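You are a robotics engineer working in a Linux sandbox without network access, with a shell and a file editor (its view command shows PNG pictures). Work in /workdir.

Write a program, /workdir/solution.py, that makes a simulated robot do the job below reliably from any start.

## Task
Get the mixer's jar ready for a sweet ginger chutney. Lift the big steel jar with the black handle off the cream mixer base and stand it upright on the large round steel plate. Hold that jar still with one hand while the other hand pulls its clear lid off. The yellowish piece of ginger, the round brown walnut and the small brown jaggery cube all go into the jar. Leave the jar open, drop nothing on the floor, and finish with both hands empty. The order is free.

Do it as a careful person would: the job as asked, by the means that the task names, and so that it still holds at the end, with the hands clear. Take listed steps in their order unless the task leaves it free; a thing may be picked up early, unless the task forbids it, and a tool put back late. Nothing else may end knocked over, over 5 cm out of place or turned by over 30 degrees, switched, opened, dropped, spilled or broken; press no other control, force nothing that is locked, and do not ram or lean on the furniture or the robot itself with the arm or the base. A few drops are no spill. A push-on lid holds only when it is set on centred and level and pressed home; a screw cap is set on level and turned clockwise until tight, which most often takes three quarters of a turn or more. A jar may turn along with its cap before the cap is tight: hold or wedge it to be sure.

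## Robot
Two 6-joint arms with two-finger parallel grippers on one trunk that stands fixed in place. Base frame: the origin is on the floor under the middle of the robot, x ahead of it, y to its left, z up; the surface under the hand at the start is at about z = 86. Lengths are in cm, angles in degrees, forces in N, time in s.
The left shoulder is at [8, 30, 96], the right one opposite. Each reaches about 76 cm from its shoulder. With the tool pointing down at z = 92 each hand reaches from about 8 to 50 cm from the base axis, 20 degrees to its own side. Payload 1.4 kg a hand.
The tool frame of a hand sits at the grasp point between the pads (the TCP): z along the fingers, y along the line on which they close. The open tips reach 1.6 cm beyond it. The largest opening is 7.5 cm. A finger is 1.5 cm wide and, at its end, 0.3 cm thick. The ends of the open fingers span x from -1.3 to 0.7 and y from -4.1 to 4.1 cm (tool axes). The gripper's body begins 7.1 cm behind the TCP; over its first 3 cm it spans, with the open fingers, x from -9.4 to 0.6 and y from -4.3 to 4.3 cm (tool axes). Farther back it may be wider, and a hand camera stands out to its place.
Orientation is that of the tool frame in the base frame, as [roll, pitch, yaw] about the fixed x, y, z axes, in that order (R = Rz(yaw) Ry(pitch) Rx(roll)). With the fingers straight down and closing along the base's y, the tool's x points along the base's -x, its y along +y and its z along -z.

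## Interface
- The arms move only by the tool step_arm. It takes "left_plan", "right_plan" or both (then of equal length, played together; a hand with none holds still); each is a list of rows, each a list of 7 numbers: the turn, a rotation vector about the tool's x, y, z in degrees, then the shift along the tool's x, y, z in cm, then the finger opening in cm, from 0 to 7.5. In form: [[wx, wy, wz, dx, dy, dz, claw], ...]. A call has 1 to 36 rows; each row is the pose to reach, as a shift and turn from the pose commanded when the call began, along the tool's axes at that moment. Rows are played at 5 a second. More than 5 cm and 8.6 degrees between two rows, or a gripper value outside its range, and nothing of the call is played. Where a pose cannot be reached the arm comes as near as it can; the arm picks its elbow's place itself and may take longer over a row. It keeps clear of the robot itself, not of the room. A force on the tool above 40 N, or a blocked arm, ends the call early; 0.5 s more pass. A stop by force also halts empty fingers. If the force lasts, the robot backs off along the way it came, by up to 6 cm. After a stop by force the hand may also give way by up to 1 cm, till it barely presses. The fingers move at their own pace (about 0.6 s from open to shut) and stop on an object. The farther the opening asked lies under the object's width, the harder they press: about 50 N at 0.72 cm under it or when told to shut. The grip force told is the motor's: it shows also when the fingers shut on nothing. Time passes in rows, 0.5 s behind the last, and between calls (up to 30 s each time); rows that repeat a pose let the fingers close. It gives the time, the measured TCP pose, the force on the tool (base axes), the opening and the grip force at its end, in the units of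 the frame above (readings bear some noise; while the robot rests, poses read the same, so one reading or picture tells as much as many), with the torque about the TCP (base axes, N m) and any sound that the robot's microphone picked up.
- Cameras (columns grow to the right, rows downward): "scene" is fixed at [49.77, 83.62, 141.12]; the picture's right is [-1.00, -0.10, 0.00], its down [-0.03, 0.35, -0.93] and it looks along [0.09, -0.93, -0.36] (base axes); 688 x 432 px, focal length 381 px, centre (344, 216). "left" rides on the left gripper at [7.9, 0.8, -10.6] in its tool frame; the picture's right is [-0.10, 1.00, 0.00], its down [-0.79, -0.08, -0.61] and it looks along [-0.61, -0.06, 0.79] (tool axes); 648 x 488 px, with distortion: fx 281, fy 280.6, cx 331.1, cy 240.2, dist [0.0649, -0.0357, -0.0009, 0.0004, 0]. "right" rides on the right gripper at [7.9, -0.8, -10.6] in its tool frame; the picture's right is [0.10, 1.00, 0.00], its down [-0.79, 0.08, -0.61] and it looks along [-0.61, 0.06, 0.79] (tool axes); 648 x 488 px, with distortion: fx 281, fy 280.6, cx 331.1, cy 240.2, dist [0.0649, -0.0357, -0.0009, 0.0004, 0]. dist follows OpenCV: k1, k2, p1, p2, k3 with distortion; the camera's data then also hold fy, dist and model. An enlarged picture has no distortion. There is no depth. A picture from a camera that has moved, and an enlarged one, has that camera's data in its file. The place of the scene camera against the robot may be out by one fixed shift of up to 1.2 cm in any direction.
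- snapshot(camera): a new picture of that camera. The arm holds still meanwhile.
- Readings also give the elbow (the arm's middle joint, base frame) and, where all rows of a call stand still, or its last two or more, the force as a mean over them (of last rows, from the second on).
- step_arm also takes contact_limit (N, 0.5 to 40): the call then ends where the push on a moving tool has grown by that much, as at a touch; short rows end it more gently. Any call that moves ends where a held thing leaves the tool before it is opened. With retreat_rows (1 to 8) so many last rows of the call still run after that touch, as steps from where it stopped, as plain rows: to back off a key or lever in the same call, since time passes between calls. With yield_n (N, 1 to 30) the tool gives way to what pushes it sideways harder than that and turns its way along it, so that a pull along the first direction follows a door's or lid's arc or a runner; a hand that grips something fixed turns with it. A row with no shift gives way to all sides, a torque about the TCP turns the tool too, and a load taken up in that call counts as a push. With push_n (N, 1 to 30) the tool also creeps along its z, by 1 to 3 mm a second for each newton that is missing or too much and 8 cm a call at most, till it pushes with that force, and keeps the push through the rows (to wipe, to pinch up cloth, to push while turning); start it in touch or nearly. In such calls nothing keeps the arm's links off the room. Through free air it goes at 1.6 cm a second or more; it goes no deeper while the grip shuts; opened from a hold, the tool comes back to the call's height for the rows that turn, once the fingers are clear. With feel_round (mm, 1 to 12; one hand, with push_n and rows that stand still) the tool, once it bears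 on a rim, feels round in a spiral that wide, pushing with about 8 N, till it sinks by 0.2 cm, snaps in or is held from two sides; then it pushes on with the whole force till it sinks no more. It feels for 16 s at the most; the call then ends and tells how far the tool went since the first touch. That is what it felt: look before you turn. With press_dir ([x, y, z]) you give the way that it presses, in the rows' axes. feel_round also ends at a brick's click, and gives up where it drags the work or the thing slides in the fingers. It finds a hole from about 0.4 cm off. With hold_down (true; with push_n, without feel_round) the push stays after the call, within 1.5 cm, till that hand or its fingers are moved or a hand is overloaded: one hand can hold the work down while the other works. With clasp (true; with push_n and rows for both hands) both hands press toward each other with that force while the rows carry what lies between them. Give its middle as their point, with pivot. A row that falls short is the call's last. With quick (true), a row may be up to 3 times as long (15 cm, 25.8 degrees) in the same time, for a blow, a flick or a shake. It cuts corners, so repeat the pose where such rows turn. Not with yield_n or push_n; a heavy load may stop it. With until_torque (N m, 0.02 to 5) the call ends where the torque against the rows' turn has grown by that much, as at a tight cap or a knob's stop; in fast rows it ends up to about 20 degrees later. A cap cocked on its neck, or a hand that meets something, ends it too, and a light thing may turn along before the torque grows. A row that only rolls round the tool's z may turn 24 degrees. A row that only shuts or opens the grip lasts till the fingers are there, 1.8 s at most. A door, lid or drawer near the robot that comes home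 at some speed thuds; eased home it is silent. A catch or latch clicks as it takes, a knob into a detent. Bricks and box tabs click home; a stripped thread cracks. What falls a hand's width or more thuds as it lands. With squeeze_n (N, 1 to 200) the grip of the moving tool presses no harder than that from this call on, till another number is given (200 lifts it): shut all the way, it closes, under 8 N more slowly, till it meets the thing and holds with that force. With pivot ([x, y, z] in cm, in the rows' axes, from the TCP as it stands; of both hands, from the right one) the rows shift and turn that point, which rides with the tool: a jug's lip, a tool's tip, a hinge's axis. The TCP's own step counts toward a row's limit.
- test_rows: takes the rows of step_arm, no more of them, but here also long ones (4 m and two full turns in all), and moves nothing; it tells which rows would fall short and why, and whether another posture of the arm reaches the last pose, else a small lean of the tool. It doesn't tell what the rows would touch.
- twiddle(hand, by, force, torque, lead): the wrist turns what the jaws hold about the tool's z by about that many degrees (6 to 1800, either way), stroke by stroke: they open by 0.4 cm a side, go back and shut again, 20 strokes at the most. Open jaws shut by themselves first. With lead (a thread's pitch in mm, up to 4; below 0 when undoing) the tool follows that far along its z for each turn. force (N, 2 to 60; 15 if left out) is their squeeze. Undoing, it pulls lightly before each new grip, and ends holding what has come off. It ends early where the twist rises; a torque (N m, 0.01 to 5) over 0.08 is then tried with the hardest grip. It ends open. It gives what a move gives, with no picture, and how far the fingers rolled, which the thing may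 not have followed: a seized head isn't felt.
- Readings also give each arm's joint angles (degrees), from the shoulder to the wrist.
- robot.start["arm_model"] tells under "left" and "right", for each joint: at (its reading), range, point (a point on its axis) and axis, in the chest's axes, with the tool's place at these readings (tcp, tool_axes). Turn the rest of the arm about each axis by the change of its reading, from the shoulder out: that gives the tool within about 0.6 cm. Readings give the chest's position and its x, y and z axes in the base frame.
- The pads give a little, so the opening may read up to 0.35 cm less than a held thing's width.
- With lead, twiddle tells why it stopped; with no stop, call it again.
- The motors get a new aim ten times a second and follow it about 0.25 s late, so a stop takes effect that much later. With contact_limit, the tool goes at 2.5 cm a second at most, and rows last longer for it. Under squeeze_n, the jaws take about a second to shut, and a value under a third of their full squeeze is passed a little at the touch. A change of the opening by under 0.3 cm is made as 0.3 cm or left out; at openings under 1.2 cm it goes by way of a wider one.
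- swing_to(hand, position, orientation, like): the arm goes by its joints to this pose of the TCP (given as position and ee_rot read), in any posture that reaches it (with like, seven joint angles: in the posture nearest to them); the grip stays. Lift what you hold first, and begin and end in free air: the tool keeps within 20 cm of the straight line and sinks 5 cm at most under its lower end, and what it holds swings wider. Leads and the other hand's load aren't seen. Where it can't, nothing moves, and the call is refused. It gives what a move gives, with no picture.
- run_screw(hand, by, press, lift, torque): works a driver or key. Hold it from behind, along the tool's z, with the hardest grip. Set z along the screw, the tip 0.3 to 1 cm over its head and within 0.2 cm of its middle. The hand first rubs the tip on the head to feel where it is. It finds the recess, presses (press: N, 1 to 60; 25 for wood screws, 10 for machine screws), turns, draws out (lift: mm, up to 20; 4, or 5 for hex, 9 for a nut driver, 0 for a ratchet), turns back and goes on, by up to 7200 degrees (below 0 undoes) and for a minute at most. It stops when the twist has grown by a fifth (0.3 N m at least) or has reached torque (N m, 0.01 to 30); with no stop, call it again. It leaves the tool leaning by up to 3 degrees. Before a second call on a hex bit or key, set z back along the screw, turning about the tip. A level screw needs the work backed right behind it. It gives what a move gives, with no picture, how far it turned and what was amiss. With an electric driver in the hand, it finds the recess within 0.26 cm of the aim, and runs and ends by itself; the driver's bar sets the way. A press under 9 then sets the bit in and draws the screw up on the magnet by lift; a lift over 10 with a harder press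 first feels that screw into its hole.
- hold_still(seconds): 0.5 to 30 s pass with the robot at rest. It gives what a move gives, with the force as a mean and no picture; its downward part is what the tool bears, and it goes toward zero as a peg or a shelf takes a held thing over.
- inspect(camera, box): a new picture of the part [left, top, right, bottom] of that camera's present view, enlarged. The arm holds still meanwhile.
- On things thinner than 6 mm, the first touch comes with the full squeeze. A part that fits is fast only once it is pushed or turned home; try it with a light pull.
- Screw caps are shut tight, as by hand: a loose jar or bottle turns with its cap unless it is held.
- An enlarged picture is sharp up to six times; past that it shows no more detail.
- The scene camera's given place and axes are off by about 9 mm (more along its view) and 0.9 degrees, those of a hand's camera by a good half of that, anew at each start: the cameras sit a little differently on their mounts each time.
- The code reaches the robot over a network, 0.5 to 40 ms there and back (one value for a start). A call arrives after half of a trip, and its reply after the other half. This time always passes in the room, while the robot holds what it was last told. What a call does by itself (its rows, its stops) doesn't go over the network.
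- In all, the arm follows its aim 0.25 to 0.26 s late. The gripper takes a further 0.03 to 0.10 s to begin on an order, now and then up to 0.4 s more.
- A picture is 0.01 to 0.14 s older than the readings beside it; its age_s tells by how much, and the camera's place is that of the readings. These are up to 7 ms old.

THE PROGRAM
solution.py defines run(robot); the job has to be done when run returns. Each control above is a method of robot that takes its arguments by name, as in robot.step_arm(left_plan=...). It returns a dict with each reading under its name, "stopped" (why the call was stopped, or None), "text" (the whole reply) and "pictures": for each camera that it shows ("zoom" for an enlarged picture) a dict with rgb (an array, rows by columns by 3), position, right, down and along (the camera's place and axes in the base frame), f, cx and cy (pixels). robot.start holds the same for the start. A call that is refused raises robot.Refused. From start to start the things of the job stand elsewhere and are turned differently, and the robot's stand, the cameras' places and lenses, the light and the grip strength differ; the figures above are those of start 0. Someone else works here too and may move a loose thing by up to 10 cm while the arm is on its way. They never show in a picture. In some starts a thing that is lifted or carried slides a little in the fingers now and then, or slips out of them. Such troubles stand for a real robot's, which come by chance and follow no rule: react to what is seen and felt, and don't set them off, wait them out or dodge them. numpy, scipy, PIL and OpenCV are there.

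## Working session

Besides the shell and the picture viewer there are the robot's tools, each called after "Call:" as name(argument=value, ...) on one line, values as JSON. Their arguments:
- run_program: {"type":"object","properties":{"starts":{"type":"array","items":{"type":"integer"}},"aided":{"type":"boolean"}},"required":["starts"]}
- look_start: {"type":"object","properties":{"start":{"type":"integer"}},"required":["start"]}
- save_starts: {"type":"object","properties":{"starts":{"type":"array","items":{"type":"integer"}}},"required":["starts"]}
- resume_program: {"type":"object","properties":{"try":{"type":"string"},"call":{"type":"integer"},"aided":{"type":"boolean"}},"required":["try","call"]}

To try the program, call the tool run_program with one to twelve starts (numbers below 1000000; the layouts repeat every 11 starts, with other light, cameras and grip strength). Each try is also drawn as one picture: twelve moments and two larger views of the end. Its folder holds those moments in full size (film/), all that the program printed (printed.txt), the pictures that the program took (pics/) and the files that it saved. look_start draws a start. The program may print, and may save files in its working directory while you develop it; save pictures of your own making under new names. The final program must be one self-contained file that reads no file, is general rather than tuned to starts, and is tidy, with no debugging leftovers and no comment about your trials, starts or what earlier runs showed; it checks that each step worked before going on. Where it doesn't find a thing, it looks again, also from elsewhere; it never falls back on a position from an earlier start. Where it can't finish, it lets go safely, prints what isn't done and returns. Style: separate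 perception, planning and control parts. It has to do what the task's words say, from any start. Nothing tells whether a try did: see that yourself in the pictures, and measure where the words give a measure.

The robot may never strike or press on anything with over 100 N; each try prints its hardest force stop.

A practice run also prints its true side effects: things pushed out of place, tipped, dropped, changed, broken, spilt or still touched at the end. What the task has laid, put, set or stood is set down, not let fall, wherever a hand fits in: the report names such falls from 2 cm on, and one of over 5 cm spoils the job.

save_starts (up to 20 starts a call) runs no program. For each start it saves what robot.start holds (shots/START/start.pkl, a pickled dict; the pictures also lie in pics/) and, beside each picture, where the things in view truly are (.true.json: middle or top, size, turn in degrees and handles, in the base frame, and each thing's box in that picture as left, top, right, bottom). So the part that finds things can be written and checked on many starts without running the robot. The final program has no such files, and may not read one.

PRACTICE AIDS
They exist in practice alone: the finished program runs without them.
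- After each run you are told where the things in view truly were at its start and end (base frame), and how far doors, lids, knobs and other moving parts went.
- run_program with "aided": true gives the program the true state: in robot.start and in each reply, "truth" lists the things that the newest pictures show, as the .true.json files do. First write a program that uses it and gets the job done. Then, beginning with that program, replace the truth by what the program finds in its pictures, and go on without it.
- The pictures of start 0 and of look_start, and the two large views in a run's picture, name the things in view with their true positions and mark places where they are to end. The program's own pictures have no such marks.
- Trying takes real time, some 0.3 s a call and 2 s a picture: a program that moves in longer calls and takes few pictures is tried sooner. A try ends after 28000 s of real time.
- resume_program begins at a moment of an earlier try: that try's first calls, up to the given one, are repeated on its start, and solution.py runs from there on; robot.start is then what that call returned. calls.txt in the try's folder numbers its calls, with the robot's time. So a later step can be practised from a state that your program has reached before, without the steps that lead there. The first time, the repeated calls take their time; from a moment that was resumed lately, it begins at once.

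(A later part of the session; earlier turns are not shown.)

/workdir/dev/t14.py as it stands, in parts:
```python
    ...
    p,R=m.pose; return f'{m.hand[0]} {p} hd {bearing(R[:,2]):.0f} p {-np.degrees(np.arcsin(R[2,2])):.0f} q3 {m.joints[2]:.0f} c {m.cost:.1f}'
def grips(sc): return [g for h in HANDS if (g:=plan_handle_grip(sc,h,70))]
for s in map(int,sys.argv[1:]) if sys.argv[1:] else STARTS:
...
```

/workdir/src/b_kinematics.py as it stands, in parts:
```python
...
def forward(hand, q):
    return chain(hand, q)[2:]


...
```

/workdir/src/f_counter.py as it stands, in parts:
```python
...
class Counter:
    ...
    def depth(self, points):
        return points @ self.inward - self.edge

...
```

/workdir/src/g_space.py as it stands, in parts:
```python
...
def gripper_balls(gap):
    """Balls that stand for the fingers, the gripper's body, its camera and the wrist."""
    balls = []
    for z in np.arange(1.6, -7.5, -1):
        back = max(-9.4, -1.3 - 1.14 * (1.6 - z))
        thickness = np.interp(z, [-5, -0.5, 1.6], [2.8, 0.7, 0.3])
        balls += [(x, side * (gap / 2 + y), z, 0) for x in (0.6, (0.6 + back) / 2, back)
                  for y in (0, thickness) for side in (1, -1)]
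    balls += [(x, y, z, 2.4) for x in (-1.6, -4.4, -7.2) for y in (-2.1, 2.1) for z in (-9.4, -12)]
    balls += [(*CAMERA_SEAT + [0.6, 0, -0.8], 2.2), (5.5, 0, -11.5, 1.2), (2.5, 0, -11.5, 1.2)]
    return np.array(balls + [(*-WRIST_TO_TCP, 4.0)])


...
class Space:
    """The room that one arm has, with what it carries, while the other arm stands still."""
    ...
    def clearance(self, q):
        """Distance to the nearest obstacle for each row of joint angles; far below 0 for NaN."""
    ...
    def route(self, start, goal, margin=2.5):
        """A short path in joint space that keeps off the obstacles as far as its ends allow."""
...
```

```bash
cd /workdir && cat exp/e8.py; cat tools/base.py; ls runs
```

```text
def qof(r,h):
    return inverse(h,np.array(r[h+'_position']),Rotation.from_euler('xyz',r[h+'_ee_rot'],degrees=True).as_matrix(),-20)
def run(robot):
    cmd={h:qof(robot.start,h) for h in HANDS}; T={t['name']:t for t in robot.start['truth']}
    def move(goal):
        m=0
        for h,q in goal.items():
            assert np.isfinite(q).all(),h
            p,R=forward(h,np.linspace(cmd[h],q,21)); m=max(m,np.linalg.norm(np.diff(p,axis=0),axis=1).max()/4.5,np.degrees(Rotation.from_matrix(np.swapaxes(R[:-1],1,2)@R[1:]).magnitude()).max()/8)
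        n=int(m*30)+2; t=np.arange(1,n+1)/n; t=(t*t*(3-2*t))[:,None]; path={h:cmd[h]+(q-cmd[h])*t for h,q in goal.items()}
        for i in range(0,n,36):
            a={}
            for h in goal:
                p0,R0=forward(h,cmd[h]); p,R=forward(h,path[h][i:i+36]); cmd[h]=path[h][i:i+36][-1]
                a[h+'_plan']=np.c_[Rotation.from_matrix(R0.T@R).as_rotvec(degrees=True),(p-p0)@R0,np.full(len(p),7.5)].tolist()
            r=robot.step_arm(**a)
            extra=[l for l in r['text'].split('\n') if not l.startswith(('left_','right_','chest','time_s','left joints','right joints'))]
            if r['stopped'] or extra: print(r['stopped'],extra)
    def pose(h,b,r,z,hd,pitch,roll):
        s=OUTWARD[h]; return inverse(h,at_height(ARM_BASE[h]+r*toward(s*b),z),tool_axes(s*hd,pitch,s*roll))
    def snap(h):
        for t in robot.snapshot(camera=h)['truth']: T[t['name']]=t
    S=np.array([[0,-17,81,80,0,0],[40,-12,76,84,0,0],[45,5,65,70,-35,35],[0,-23,112,33,6,-36],[0,5,58,82,0,40],[-40,-17,81,80,0,0],[-53,6,60,80,26,-36],[-15,5,70,78,-20,10]],float)
    def Q(h,i): s=OUTWARD[h]; return S[i]*[s,1,1,1,s,s]
    move({h:Q(h,0) for h in HANDS})
    for h in HANDS:
        for i in range(len(S)):
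            if i: move({h:Q(h,i)})
            snap(h)
        move({h:Q(h,0)})
    h='left'
    for n in ('walnut','jaggery cube','ginger'):
        d=np.array(T[n]['centre'])-ARM_BASE[h]; r=level_length(d); b=bearing(d)
        if n=='walnut': move({h:pose(h,b,max(24,min(r-12,44)),106,b,62,0)}); snap(h)
        move({h:pose(h,b,max(22,min(r-4,62)),96,b,45 if r>55 else 60,0)}); snap(h)
    move({h:Q(h,0)})
    h='right'; d=np.array(T['steel plate']['centre'])-ARM_BASE[h]; r=level_length(d); b=-bearing(d)
    if b<-60: b=-45
    move({h:pose(h,b,40,108,b,60,0)}); snap(h)
    move({h:pose(h,b,min(r,62),106,b,30,0)}); snap(h)
import numpy as np, pickle
from scipy.spatial.transform import Rotation as Rot
BASE={'left':np.array([6.,30,96]),'right':np.array([6.,-30,96])}
LO=np.array([-145,-88,14.5,-88,-88,-118.]);HI=np.array([145,118,175,88,88,118.])
def Rz(a): return Rot.from_euler('z',a,degrees=True).as_matrix()
def Ry(a): return Rot.from_euler('y',a,degrees=True).as_matrix()
T0=np.array([[0,0,1.],[0,1,0],[-1,0,0]])
def tool(head,pitch,roll=0): return Rz(head)@Ry(pitch)@T0@Rz(roll)
def fk(h,q):
    A=Rz(q[0]); p=BASE[h]+A@[2,0,0]
    A=A@Ry(q[1]); p=p+A@[0,0,26.4]
    A=A@Ry(q[2]-90); p=p+A@[24.5,0,6]
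    A=A@Ry(q[3]); p=p+A@[7.4,0,0]
    A=A@Rz(q[4])@T0@Rz(q[5]); return p+A@[4.4,0,16.62],A
def ik(h,p,R):
    c=p-R@[4.4,0,16.62]-BASE[h]
    q1=np.degrees(np.arctan2(c[1],c[0])); M=Rz(-q1)@R; z=M[:,2]
    psi=np.degrees(np.arcsin(z[1])); th=np.arctan2(-z[2],z[0])
    r=np.hypot(c[0],c[1])-2-7.4*np.cos(th); hh=c[2]+7.4*np.sin(th)
    d=np.hypot(r,hh); L=np.hypot(24.5,6)
    ce=(d*d-26.4**2-L*L)/(2*26.4*L)
    if abs(ce)>1: return None
    e=np.arccos(ce); q2=np.degrees(np.arctan2(r,hh)-np.arctan2(L*np.sin(e),26.4+L*np.cos(e)))
    q3=np.degrees(e+np.arctan2(6,24.5)); th=np.degrees(th)
    N=(Ry(th)@Rz(psi)@T0).T@M
    q=np.array([q1,q2,q3,th-(q2+q3-90),psi,np.degrees(np.arctan2(N[1,0],N[0,0]))])
    return q if np.all(q>=LO) and np.all(q<=HI) else None
def dirv(a): return np.array([np.cos(np.radians(a)),np.sin(np.radians(a)),0])
UP=np.array([0,0,1.])
np.set_printoptions(precision=1,suppress=True,linewidth=200)
class Bot:
    def __init__(s,robot,cmd=None):
        s.r=robot; s.last=robot.start; s.log=[]
        s.cmd={h:s.pose(h) for h in BASE}; s.claw={h:s.last[h+'_finger_gap'] if s.last[h+'_grasp_force']<5 else 0 for h in BASE}
        s.claw={h:min(7.5,max(0,c)) for h,c in s.claw.items()}
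        s.T={}; s.note(robot.start)
    def note(s,r):
        for t in r.get('truth') or []: s.T[t['name']]=t
    def pose(s,h): return np.array(s.last[h+'_position']),Rot.from_euler('xyz',s.last[h+'_ee_rot'],degrees=True).as_matrix()
    def play(s,h,poses,claw=None,tag='',**kw):
        if claw is not None: s.claw[h]=claw
        for i in range(0,len(poses),36):
            p0,R0=s.cmd[h]; ch=poses[i:i+36]
            rows=[[*map(float,Rot.from_matrix(R0.T@R).as_rotvec(degrees=True)),*map(float,R0.T@(p-p0)),float(s.claw[h])] for p,R in ch]
            r=s.r.step_arm(**{h+'_plan':rows},**kw); s.last=r; s.note(r); s.cmd[h]=ch[-1]
            if r['stopped']: break
        p,R=s.pose(h)
        extra=[l for l in r['text'].split('\n') if not l.startswith(('left_','right_','chest','time_s','left joints','right joints'))]
        if not getattr(s,'quiet',0) or r['stopped'] or extra: print(tag,h[0],'p',p,'err',p-s.cmd[h][0],Rot.from_matrix(R@s.cmd[h][1].T).as_rotvec(degrees=True),'F',r[h+'_ft_force'],'M',r[h+'_moment'],'gap',r[h+'_finger_gap'],r[h+'_grasp_force'],r['stopped'] or '',extra or '')
        if r['stopped']: s.cmd[h]=s.pose(h)
        return r
    def line(s,h,p,R=None,v=2.5,**kw):
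        p0,R0=s.cmd[h]; R=R0 if R is None else R; p=np.array(p,float)
        w=Rot.from_matrix(R@R0.T).as_rotvec()
        n=int(max(np.linalg.norm(p-p0)/v,np.degrees(np.linalg.norm(w))/(v*2))*1.5)+1
        t=np.arange(1,n+1)/n; t=t*t*(3-2*t)
        return s.play(h,[(p0+a*(p-p0),Rot.from_rotvec(w*a).as_matrix()@R0) for a in t],**kw)
    def joint(s,h,p,R,**kw):
        q0=ik(h,*s.cmd[h]); q1=ik(h,np.array(p,float),R); assert q1 is not None,('unreach',p)
        P=[fk(h,q0+(q1-q0)*a) for a in np.linspace(0,1,21)]
        m=max(max(np.linalg.norm(a[0]-b[0])/4.5,np.degrees(Rot.from_matrix(a[1].T@b[1]).magnitude())/8) for a,b in zip(P,P[1:]))
        n=int(m*20*1.5)+1; t=np.arange(1,n+1)/n; t=t*t*(3-2*t)
        return s.play(h,[fk(h,q0+(q1-q0)*a) for a in t],**kw)
    def fix(s,h,p,R,n=1,**kw):
        for _ in range(n):
            pm,Rm=s.pose(h); pc,Rc=s.cmd[h]
            s.line(h,pc+p-pm,R@Rm.T@Rc,tag='fix',**kw)
    def grip(s,h,c,**kw): return s.play(h,[s.cmd[h]]*2,claw=c,tag='grip',**kw)
    def keep(s,r,cam):
        s.note(r); pic=list(r['pictures'].values())[0]
        s.log.append(dict(cam=cam,pic=pic,truth=r.get('truth'),read={k:v for k,v in s.last.items() if k not in('pictures','truth','text')}))
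        pickle.dump(s.log,open('log.pkl','wb')); return pic
    def snap(s,cam): return s.keep(s.r.snapshot(camera=cam),cam)
    def zoom(s,c,rad):
        if not hasattr(s,'sc'): s.sc=(s.r.start.get('pictures') or {}).get('scene') or s.snap('scene')
        p=s.sc; d=np.array(c)-p['position']; z=d@p['along']
        u=p['cx']+p['f']*(d@p['right'])/z; v=p['cy']+p['f']*(d@p['down'])/z; k=p['f']*rad/z
        return s.keep(s.r.inspect(camera='scene',box=[int(max(0,u-k*1.59)),int(max(0,v-k)),int(min(688,u+k*1.59)),int(min(432,v+k))]),'zoom')
    def show(s,*names):
        for n in names:
            t=s.T.get(n); print('  T',n,t and [t[k] for k in('centre','yaw','tilt','foot_top_z')])
    def jar(s):
        t=s.T['big mixer jar']; c=np.array(t['centre'])-2.55*dirv(t['yaw']); c[2]-=7.5; return c,t['yaw']
def jac(h,q,off=np.zeros(3)):
    p0,R0=fk(h,q); J=np.zeros((6,6))
    for i in range(6):
        d=np.zeros(6); d[i]=.01; p,R=fk(h,q+d)
        J[:3,i]=(p+R@off-p0-R0@off)/100/np.radians(.01); J[3:,i]=Rot.from_matrix(R@R0.T).as_rotvec()/np.radians(.01)
    return J
def qread(b,h):
    a=b.last[h+'_joint angles']; s=1 if h=='right' else -1
    return np.array([s*a[0],a[1],a[3],a[4],-s*(a[5]-90),s*a[6]])
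K=np.array([80,80,80,10,10,10.])
def loadq(h,q,F,at):
    p,R=fk(h,q); return np.degrees(jac(h,q,R.T@(at-p))[:3].T@F/K)
def both(b,P,**kw):
    args={}
    n=int(max(max(np.linalg.norm(ch[0][0]-b.cmd[h][0])/3,np.degrees(Rot.from_matrix(ch[0][1].T@b.cmd[h][1]).magnitude())/6) for h,ch in P.items()))+1
    P={h:[(b.cmd[h][0]+(ch[0][0]-b.cmd[h][0])*i/n,Rot.from_rotvec(Rot.from_matrix(ch[0][1]@b.cmd[h][1].T).as_rotvec()*i/n).as_matrix()@b.cmd[h][1]) for i in range(1,n)]+ch for h,ch in P.items()}
    for h,ch in P.items():
        p0,R0=b.cmd[h]
        args[h+'_plan']=[[*map(float,Rot.from_matrix(R0.T@R).as_rotvec(degrees=True)),*map(float,R0.T@(p-p0)),float(b.claw[h])] for p,R in ch]; b.cmd[h]=ch[-1]
    r=b.r.step_arm(**args,**kw); b.last=r
    extra=[l for l in r['text'].split('\n') if not l.startswith(('left_','right_','chest','time_s','left joints','right joints'))]
    for h in P: print('  ',h[0],b.pose(h)[0],'err',b.pose(h)[0]-b.cmd[h][0],'F',r[h+'_ft_force'],'gap',r[h+'_finger_gap'],end='')
    print(' ',r['stopped'] or '',extra or '')
    return r
002_start21
003_start17
004_start0
004_start10
004_start7
005_start0
006_start0
007_start0
008_start0
009_start0
010_start11
011_start11
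012_start11
013_start0
013_start21
014_start1
014_start10
014_start2
014_start22
014_start4
014_start5
014_start6
014_start7
014_start8
014_start9
015_start11
015_start12
015_start13
015_start15
015_start16
015_start17
015_start18
015_start19
015_start20
015_start21
```

```bash
cd /workdir && ls runs/011_start11/pics runs/007_start0/pics runs/012_start11/pics | head -60; cat tools/view.py tools/mont.py; cat exp/e4.py
```

```text
runs/007_start0/pics:
000_left.json
000_left.png
000_right.json
000_right.png
000_scene.json
000_scene.png
007_zoom.json
007_zoom.png
016_right.json
016_right.png
017_zoom.json
017_zoom.png
022_right.json
022_right.png
023_zoom.json
023_zoom.png
027_zoom.json
027_zoom.png
031_right.json
031_right.png
032_zoom.json
032_zoom.png

runs/011_start11/pics:
000_left.json
000_left.png
000_right.json
000_right.png
000_scene.json
000_scene.png
010_zoom.json
010_zoom.png
014_zoom.json
014_zoom.png
018_zoom.json
018_zoom.png
022_zoom.json
022_zoom.png
033_zoom.json
033_zoom.png
036_zoom.json
036_zoom.png
038_zoom.json
038_zoom.png
040_zoom.json
040_zoom.png
042_zoom.json
042_zoom.png
044_zoom.json
044_zoom.png
047_zoom.json
047_zoom.png
051_scene.json
051_scene.png
052_left.json
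052_left.png

runs/012_start11/pics:
053_left.json
import numpy as np, cv2
def sheet(ims,cols,w,name='/workdir/v/a.png',asp=.753):
    h=int(w*asp); out=np.zeros((h*((len(ims)+cols-1)//cols),cols*w,3),np.uint8)
    for i,a in enumerate(ims):
        if a.ndim==2: a=np.dstack([a]*3)
        s=min(w/a.shape[1],h/a.shape[0]); a=cv2.resize(np.ascontiguousarray(a),(int(a.shape[1]*s),int(a.shape[0]*s)),interpolation=cv2.INTER_AREA)
        out[i//cols*h:i//cols*h+a.shape[0],i%cols*w:i%cols*w+a.shape[1]]=a
    cv2.imwrite(name,out[...,::-1])
import sys,glob
from PIL import Image,ImageDraw
d=sys.argv[1]; cols=int(sys.argv[2]); w=int(sys.argv[3]); sel=sys.argv[4:]
fs=sorted(f for f in glob.glob(d+'/pics/*.png') if not f.split('/')[-1].startswith('000'))
if sel:
    if sel[0].isalpha(): fs=[f for f in fs if any(s in f.split('/')[-1] for s in sel)]
    else: fs=[fs[int(i)] for i in sel]
h=int(w*.7); im=Image.new('RGB',(cols*w,h*((len(fs)+cols-1)//cols)))
for i,f in enumerate(fs):
    a=Image.open(f); a.thumbnail((w,h)); ImageDraw.Draw(a).text((2,2),f.split('/')[-1],fill=(255,255,0)); im.paste(a,(i%cols*w,i//cols*h))
im.save('/workdir/v/a.png'); print(len(fs))
def jmove(b,h,q1,n,**kw):
    q0=ik(h,*b.cmd[h]); t=np.arange(1,n+1)/n; t=t*t*(3-2*t)
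    return b.play(h,[fk(h,q0+(q1-q0)*a) for a in t],**kw)
def run(robot):
    b=Bot(robot); h='right'
    b.joint('left',[38,36,106],tool(10,60)); b.joint(h,[36,-30,104],tool(0,60))
    c,yaw=b.jar()
    R=tool(yaw-90,18); g=c+10.8*dirv(yaw)+8.3*UP
    b.joint(h,g-10*R[:,2],R,claw=4.8)
    b.line(h,g+.8*R[:,2],v=1.5)
    b.grip(h,0); p0,R0=b.pose(h)
    pl=np.array(b.T['steel plate']['centre']); pl[2]=86.4
    def Q(foot,turn,w):
        q=ik(h,foot+Rz(turn)@(p0-c),Rz(turn)@R0); return q+loadq(h,q,w*UP,foot+7*UP)
    turn=168-yaw
    jmove(b,h,Q(c,0,4.8),5); jmove(b,h,Q(c+4*UP,0,4.8),5); b.zoom(g,16); b.show('big mixer jar')
    jmove(b,h,Q(pl+18*UP,turn,4.8),18); jmove(b,h,Q(pl+2*UP,turn,4.8),10); b.zoom(pl+10*UP,16); b.show('big mixer jar')
    jmove(b,h,Q(pl,turn,4.8),4); jmove(b,h,Q(pl,turn,0),5); b.zoom(pl+10*UP,16); b.show('big mixer jar')
    c2,yaw2=b.jar(); k=c2+18.3*UP; Rl=tool(-42,25)
    b.joint('left',k-6*Rl[:,2],Rl,claw=7); b.line('left',k,v=1); b.zoom(pl+13*UP,16); b.grip('left',0)
    q0={h:qread(b,h) for h in BASE}
    for F in np.arange(4,27,1.5):
        P={h:[fk(h,q0[h]+loadq(h,q0[h],UP*(f if h=='left' else -max(0,f-4)),k)) for f in (F-.7,F)] for h in BASE}
        print(F,end=''); r=both(b,P)
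        if r['stopped'] or 'pop' in r['text']: break
    b.zoom(c2+13*UP,20); b.show('big mixer jar','big mixer jar lid')
    for F in (9,12,15,18,21):
        jmove(b,h,q0[h]+loadq(h,q0[h],-UP*F,k),3); b.zoom(c2+10*UP,16); b.show('big mixer jar')
    jmove(b,h,q0[h],12); b.zoom(c2+10*UP,16); b.show('big mixer jar')
    Rd=tool(25,25); d=np.array([57,50,90.5])
    b.joint('left',d+12*UP,Rd); b.line('left',d+3*UP); b.snap('scene'); b.snap('left')
```

```bash
cd /workdir && python tools/mont.py runs/011_start11 2 640 0 2 3 4
```

```text
4
```

View /workdir/v/a.png

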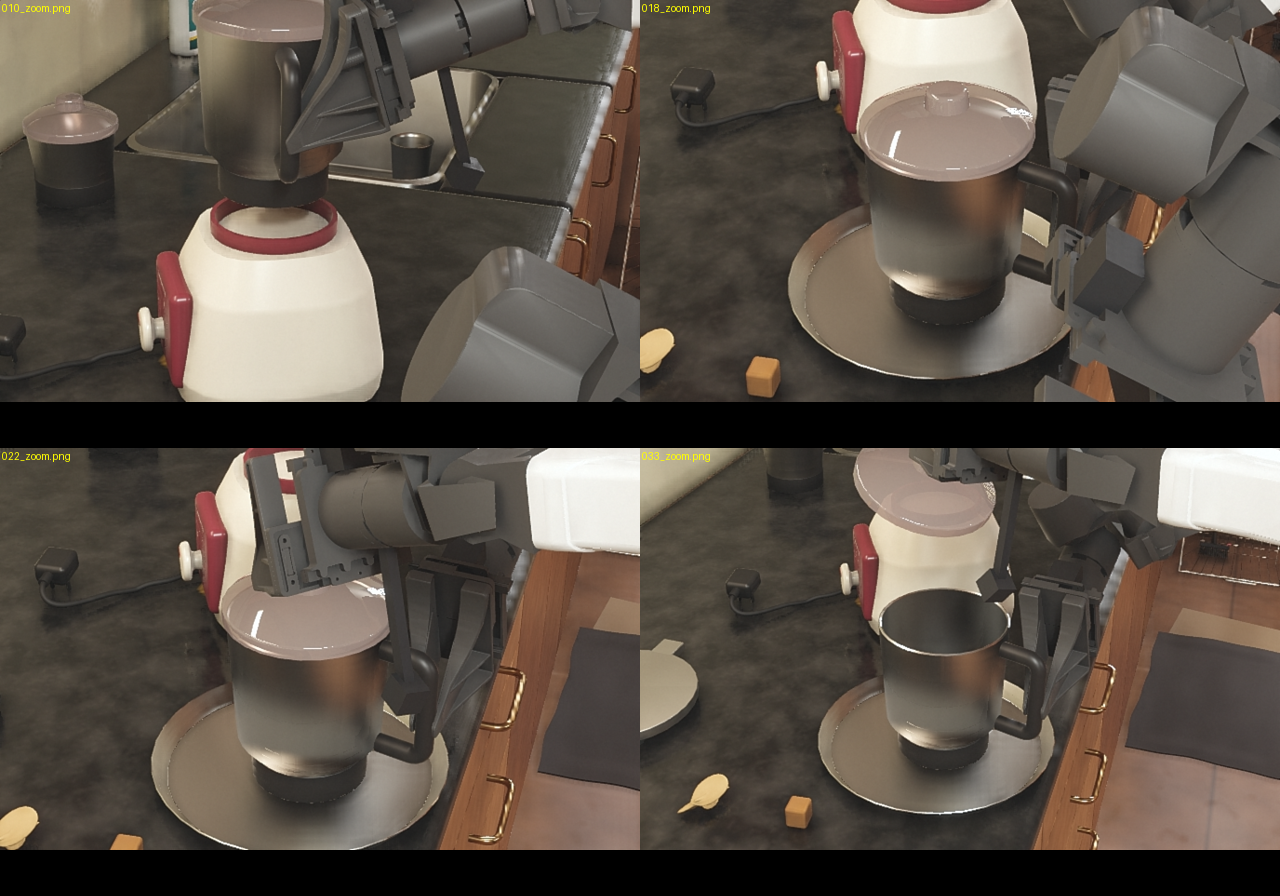

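```bash
cd /workdir && python - <<'E'
import re
s=open('src/g_space.py').read()
s=s.replace("back = max(-9.4, -1.3 - 1.14 * (1.6 - z))","back = np.interp(z, [-5, -3.7, -2.1, -0.2, 1.6], [-9.4, -6, -3.4, -1.5, -0.5])")
open('src/g_space.py','w').write(s)
E
cd dev && time python t14.py 2>&1 | tail -90
```

```text
== 11
 carry r [ 61.4 -16.7 108.9] hd 7 p 18 q3 88 c 1.6 [0.  0.  0.3] 0.0 t 15.3
 hold l [53.1 11.1 94.3] hd 7 p 18 q3 118 c 1.6 a 70 | pull r [ 57.4   1.4 105.2] hd 31 p 40 q3 37 c 0.1
 lid r [ 55.6 -49.   89.8] hd -21 p 40 q3 101 c 2.0
   w l [53.  32.9 87.7] hd 3 p 52 q3 105 c 0.0 | l [59.1  0.4 99.4] hd -29 p 40 q3 55 c 13.4 71 0.1
   j l [67.1 16.  87.7] hd -3 p 52 q3 30 c 1.0 | l [59.1  0.4 99.4] hd -29 p 40 q3 55 c 13.4 26 0.0
   g rake l [77.8 16.8 88.2] hd 4 p 28 q3 48 c 1.5 [69.7 22.6 88.2]
== 12
 carry r [ 63.2 -10.6 108.8] hd 8 p 18 q3 76 c 1.6 [0.  0.  0.3] 30.0 t 12.0
 hold l [50.4 13.4 94.3] hd 38 p 18 q3 102 c 1.6 a 70 | pull r [ 58.9   7.1 105. ] hd 35 p 30 q3 41 c 0.2
 lid r [ 58.1 -42.1  89.7] hd -13 p 36 q3 105 c 2.2
   g l [56.9 37.4 87.8] hd -42 p 60 q3 64 c 0.6 | l [58.9  7.1 99.4] hd -23 p 50 q3 45 c 13.9 45 0.1
   w l [58.6 29.1 87.7] hd -1 p 52 q3 88 c 0.0 | l [58.9  7.1 99.4] hd -23 p 50 q3 45 c 13.9 47 0.1
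   j l [65.6 23.6 87.7] hd 14 p 52 q3 51 c 0.6 | l [58.9  7.1 99.4] hd -23 p 50 q3 45 c 13.9 33 0.0
== 13
 carry r [ 63.   -3.8 108.7] hd 15 p 18 q3 68 c 1.6 [0.  0.  0.3] 45.0 t 11.7
 hold r [46.3 16.2 94.3] hd 60 p 18 q3 95 c 1.6 a 70 | pull l [ 56.6  13.7 105.2] hd -33 p 40 q3 71 c 0.2
 lid l [51.9 65.8 89.8] hd 38 p 40 q3 84 c 2.2
   j l [47.4 39.2 87.7] hd 13 p 52 q3 118 c 0.0 | l [57.6 13.4 98.4] hd -18 p 60 q3 39 c 12.6 83 0.0
   w l [48.  48.3 87.7] hd 24 p 52 q3 109 c 0.0 | l [57.6 13.4 98.4] hd -18 p 60 q3 39 c 12.6 79 0.1
   g l [62.  50.4 87.7] hd -0 p 52 q3 53 c 0.6 | l [57.6 13.4 98.4] hd -18 p 60 q3 39 c 12.6 50 0.0
== 15
 carry r [ 64.9 -22.4 108.9] hd 3 p 18 q3 81 c 1.6 [-1.5  0.7  0.2] 45.0 t 2.1
 hold l [62.6 -0.6 94.3] hd -82 p 18 q3 39 c 2.4 a -60 | pull r [ 72.6  -3.9 104.7] hd 21 p 15 q3 33 c 1.6
 lid r [ 57.5 -54.3  89.7] hd -25 p 36 q3 94 c 4.1
   w l [58.4  3.6 87.7] hd -27 p 52 q3 62 c 0.0 | l [ 70.8  -3.  102.4] hd -27 p 15 q3 27 c 17.0 42 0.1
   j l [65.6 23.6 87.7] hd -6 p 52 q3 55 c 0.0 | l [ 69.9  -2.5 102.4] hd -27 p 15 q3 40 c 17.0 42 0.0
   g rake l [76.6 18.  88.2] hd -14 p 34 q3 45 c 0.1 [66.7 19.7 88.2]
== 16
 carry r [ 68.3 -23.2 108.9] hd 11 p 18 q3 69 c 1.6 [0.  0.  0.3] 15.0 t 8.0
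 hold l [55.6  2.5 94.3] hd 26 p 18 q3 77 c 1.6 a 70 | pull r [ 62.8  -5.3 105.1] hd 23 p 35 q3 44 c 0.1
 lid r [ 65.  -56.3  89.7] hd -24 p 36 q3 63 c 2.0
   j l [60.3 12.1 87.8] hd -38 p 60 q3 46 c 0.1 | l [ 61.9  -4.8 101.4] hd -32 p 30 q3 45 c 15.6 30 0.0
   w l [68.6 23.1 87.7] hd -6 p 52 q3 27 c 0.2 | l [ 61.9  -4.8 101.4] hd -32 p 30 q3 45 c 15.3 31 0.0
   g rake l [75.3 13.2 88.2] hd -10 p 34 q3 47 c 0.1 [65.6 15.6 88.2]
== 17
 carry l [ 47.9  43.  108.9] hd 62 p 18 q3 102 c 1.6 [-0.3 -3.4 -0.1] 15.0 t 1.8
 twist 30.0 30.0 l [ 31.   47.3 105.1] hd 20 p 35 q3 127 c 0.0
 hold r [22.4 41.6 94.3] hd 87 p 18 q3 31 c 4.5 a 50 | pull l [ 31.   47.3 105.2] hd 5 p 40 q3 117 c 0.4
 lid l [-8.  86.1 89.8] hd 104 p 40 q3 85 c 2.2
Traceback (most recent call last):
  File "/workdir/dev/t14.py", line 24, in <module>
    car=in_tool_frame(piece_balls(k,P[k]),*m.pose); del P[k]; r=plan_release(sc,'left',car,4.5,None); t1=time.time(); n=r and len(Space(sc,'left',3.5,carried=car).route(m.approach[0],r.approach[0])); print('  ',k[0],desc(m),'|',desc(r),n,'%.1f'%(time.time()-t1))
                                                                                                                                  ~~~~~~~~~~~~~~~~~~~~~~~~~~~~~~~~~~~~~~^^^^^^^^^^^^^^^^^^^^^^^^^^^^^
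  File "/workdir/src/g_space.py", line 179, in route
    raise Setback(f"the {self.hand} arm has no free way")
lib.Setback: the left arm has no free way
real	1m7.166s
user	1m6.865s
sys	0m0.473s
```

```bash
cd /workdir/dev && python - <<'E'
s=open('t14.py').read()
s=s.replace("n=r and len(Space(sc,'left',3.5,carried=car).route(m.approach[0],r.approach[0]));","S=Space(sc,'left',3.5,carried=car); n=r and tryroute(S,m.approach[0],r.approach[0]);")
s=s.replace("def grips(sc)","def tryroute(S,a,b):\n    try: return len(S.route(a,b))\n    except Setback: print(a,b,S.clearance(np.array([a,b])),S.counter.depth(forward(S.hand,np.array([a,b]))[0]))\ndef grips(sc)")
open('t14.py','w').write(s)
E
time python t14.py 17 18 19 20 21 2>&1 | tail -90
```

```text
== 17
 carry l [ 47.9  43.  108.9] hd 62 p 18 q3 102 c 1.6 [-0.3 -3.4 -0.1] 15.0 t 2.2
 twist 30.0 30.0 l [ 31.   47.3 105.1] hd 20 p 35 q3 127 c 0.0
 hold r [22.4 41.6 94.3] hd 87 p 18 q3 31 c 4.5 a 50 | pull l [ 31.   47.3 105.2] hd 5 p 40 q3 117 c 0.4
 lid l [-8.  86.1 89.8] hd 104 p 40 q3 85 c 2.2
[ 84.  -26.9 133.3  50.3 -19.5  37.8] [34.7 -0.1 89.2 70.8  0.   0. ] [6.3 4.8] [-1.2  8.7]
   w l [13.5 53.1 87.8] hd 42 p 60 q3 146 c 0.2 | l [31.  47.3 97.4] hd 35 p 70 q3 109 c 11.7 None 0.5
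   j l [22.8 65.5 87.8] hd 85 p 60 q3 115 c 0.3 | l [31.  47.3 97.4] hd 35 p 70 q3 109 c 11.7 41 0.1
   g l [ 8.2 78.4 87.8] hd 157 p 60 q3 65 c 2.3 | l [31.  47.3 97.4] hd 35 p 70 q3 109 c 11.7 67 0.0
== 18
 carry r [ 64.2 -14.2 108.9] hd 12 p 18 q3 78 c 1.6 [0.  0.  0.2] 45.0 t 11.8
 hold l [48.4  5.5 94.3] hd -83 p 18 q3 104 c 1.6 a -70 | pull r [ 58.9   3.7 105.1] hd 33 p 35 q3 37 c 0.1
 lid r [ 60.7 -46.9  89.7] hd -17 p 36 q3 93 c 2.0
   w l [55.4 24.8 87.7] hd -6 p 52 q3 97 c 0.0 | l [58.9  3.7 99.4] hd -26 p 50 q3 33 c 13.9 66 0.0
   j l [62.4 29.4 87.7] hd 39 p 52 q3 59 c 0.4 | l [58.9  3.7 99.4] hd -26 p 50 q3 33 c 13.9 39 0.0
   g l [62.8 36.4 87.7] hd -54 p 46 q3 36 c 1.4 | l [58.9  3.7 99.4] hd -26 p 50 q3 33 c 13.9 50 0.1
== 19
 carry r [ 63.2 -22.6 108.8] hd 3 p 18 q3 86 c 1.6 [0.  0.  0.2] 15.0 t 5.3
 hold l [60.1  5.1 94.3] hd 18 p 18 q3 83 c 1.6 a 70 | pull r [ 66.   -3.7 105. ] hd 24 p 30 q3 33 c 0.5
 lid r [ 55.3 -53.7  89.7] hd -26 p 36 q3 101 c 2.3
[-17.9  20.   93.5  28.6  -0.    0. ] [-29.4  52.3  39.6  18.    0.   -0. ] [6.3 2.8] [-0.4 16.8]
   j l [53.8 14.6 87.7] hd -18 p 52 q3 96 c 0.0 | l [ 67.7  -4.7 101.4] hd -29 p 20 q3 36 c 15.5 None 0.4
   w l [59.5 28.6 87.7] hd -1 p 52 q3 84 c 0.0 | l [ 67.7  -4.7 101.4] hd -29 p 20 q3 36 c 15.5 51 0.0
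   g l [63.7 18.1 87.7] hd -22 p 52 q3 60 c 0.1 | l [ 66.   -3.7 101.4] hd -29 p 25 q3 38 c 15.7 34 0.0
== 20
 carry r [ 62.9 -10.2 108.9] hd 10 p 18 q3 77 c 1.6 [0.  0.  0.3] 30.0 t 10.1
 hold l [49.6 14.  94.3] hd 40 p 18 q3 101 c 1.6 a 70 | pull r [ 58.3   8.1 105. ] hd 36 p 30 q3 40 c 0.2
 lid r [ 58.8 -42.5  89.7] hd -13 p 36 q3 102 c 2.2
   w l [55.3 26.6 87.7] hd -4 p 52 q3 98 c 0.0 | l [58.3  8.1 99.4] hd -23 p 50 q3 51 c 13.9 49 0.0
   j l [62.  34.8 87.7] hd 5 p 52 q3 74 c 0.0 | l [58.3  8.1 99.4] hd -23 p 50 q3 51 c 13.9 40 0.0
   g l [69.1 36.1 87.7] hd 26 p 46 q3 43 c 0.4 | l [58.3  8.1 99.4] hd -23 p 50 q3 51 c 13.9 35 0.0
== 21
 twist -90.0 -22.5 r [ 73.1 -19.8 119. ] hd 20 p 5 q3 23 c 2.2
 carry r [ 71.8 -30.3 108.9] hd 9 p 18 q3 52 c 1.6 [0.  0.  0.3] 15.0 t 6.9
 hold r [64.9 -2.9 94.3] hd 24 p 18 q3 84 c 1.6 a -70 | pull l [ 63.4   7.6 105.1] hd -36 p 35 q3 41 c 0.1
 lid l [62.7 51.5 89.7] hd 21 p 36 q3 81 c 2.0
   w l [59.7 35.5 87.8] hd -24 p 60 q3 62 c 0.4 | l [65.3  6.9 99.4] hd -21 p 40 q3 34 c 13.7 42 0.0
   g l [62.7 28.7 87.7] hd -11 p 52 q3 71 c 0.1 | l [ 64.4   7.2 100.4] hd -21 p 40 q3 39 c 14.5 40 0.0
   j l [69.8 26.4 87.7] hd -3 p 46 q3 46 c 0.2 | l [65.3  6.9 99.4] hd -21 p 40 q3 34 c 13.7 31 0.0
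real	0m48.916s
user	0m48.875s
sys	0m0.260s
```

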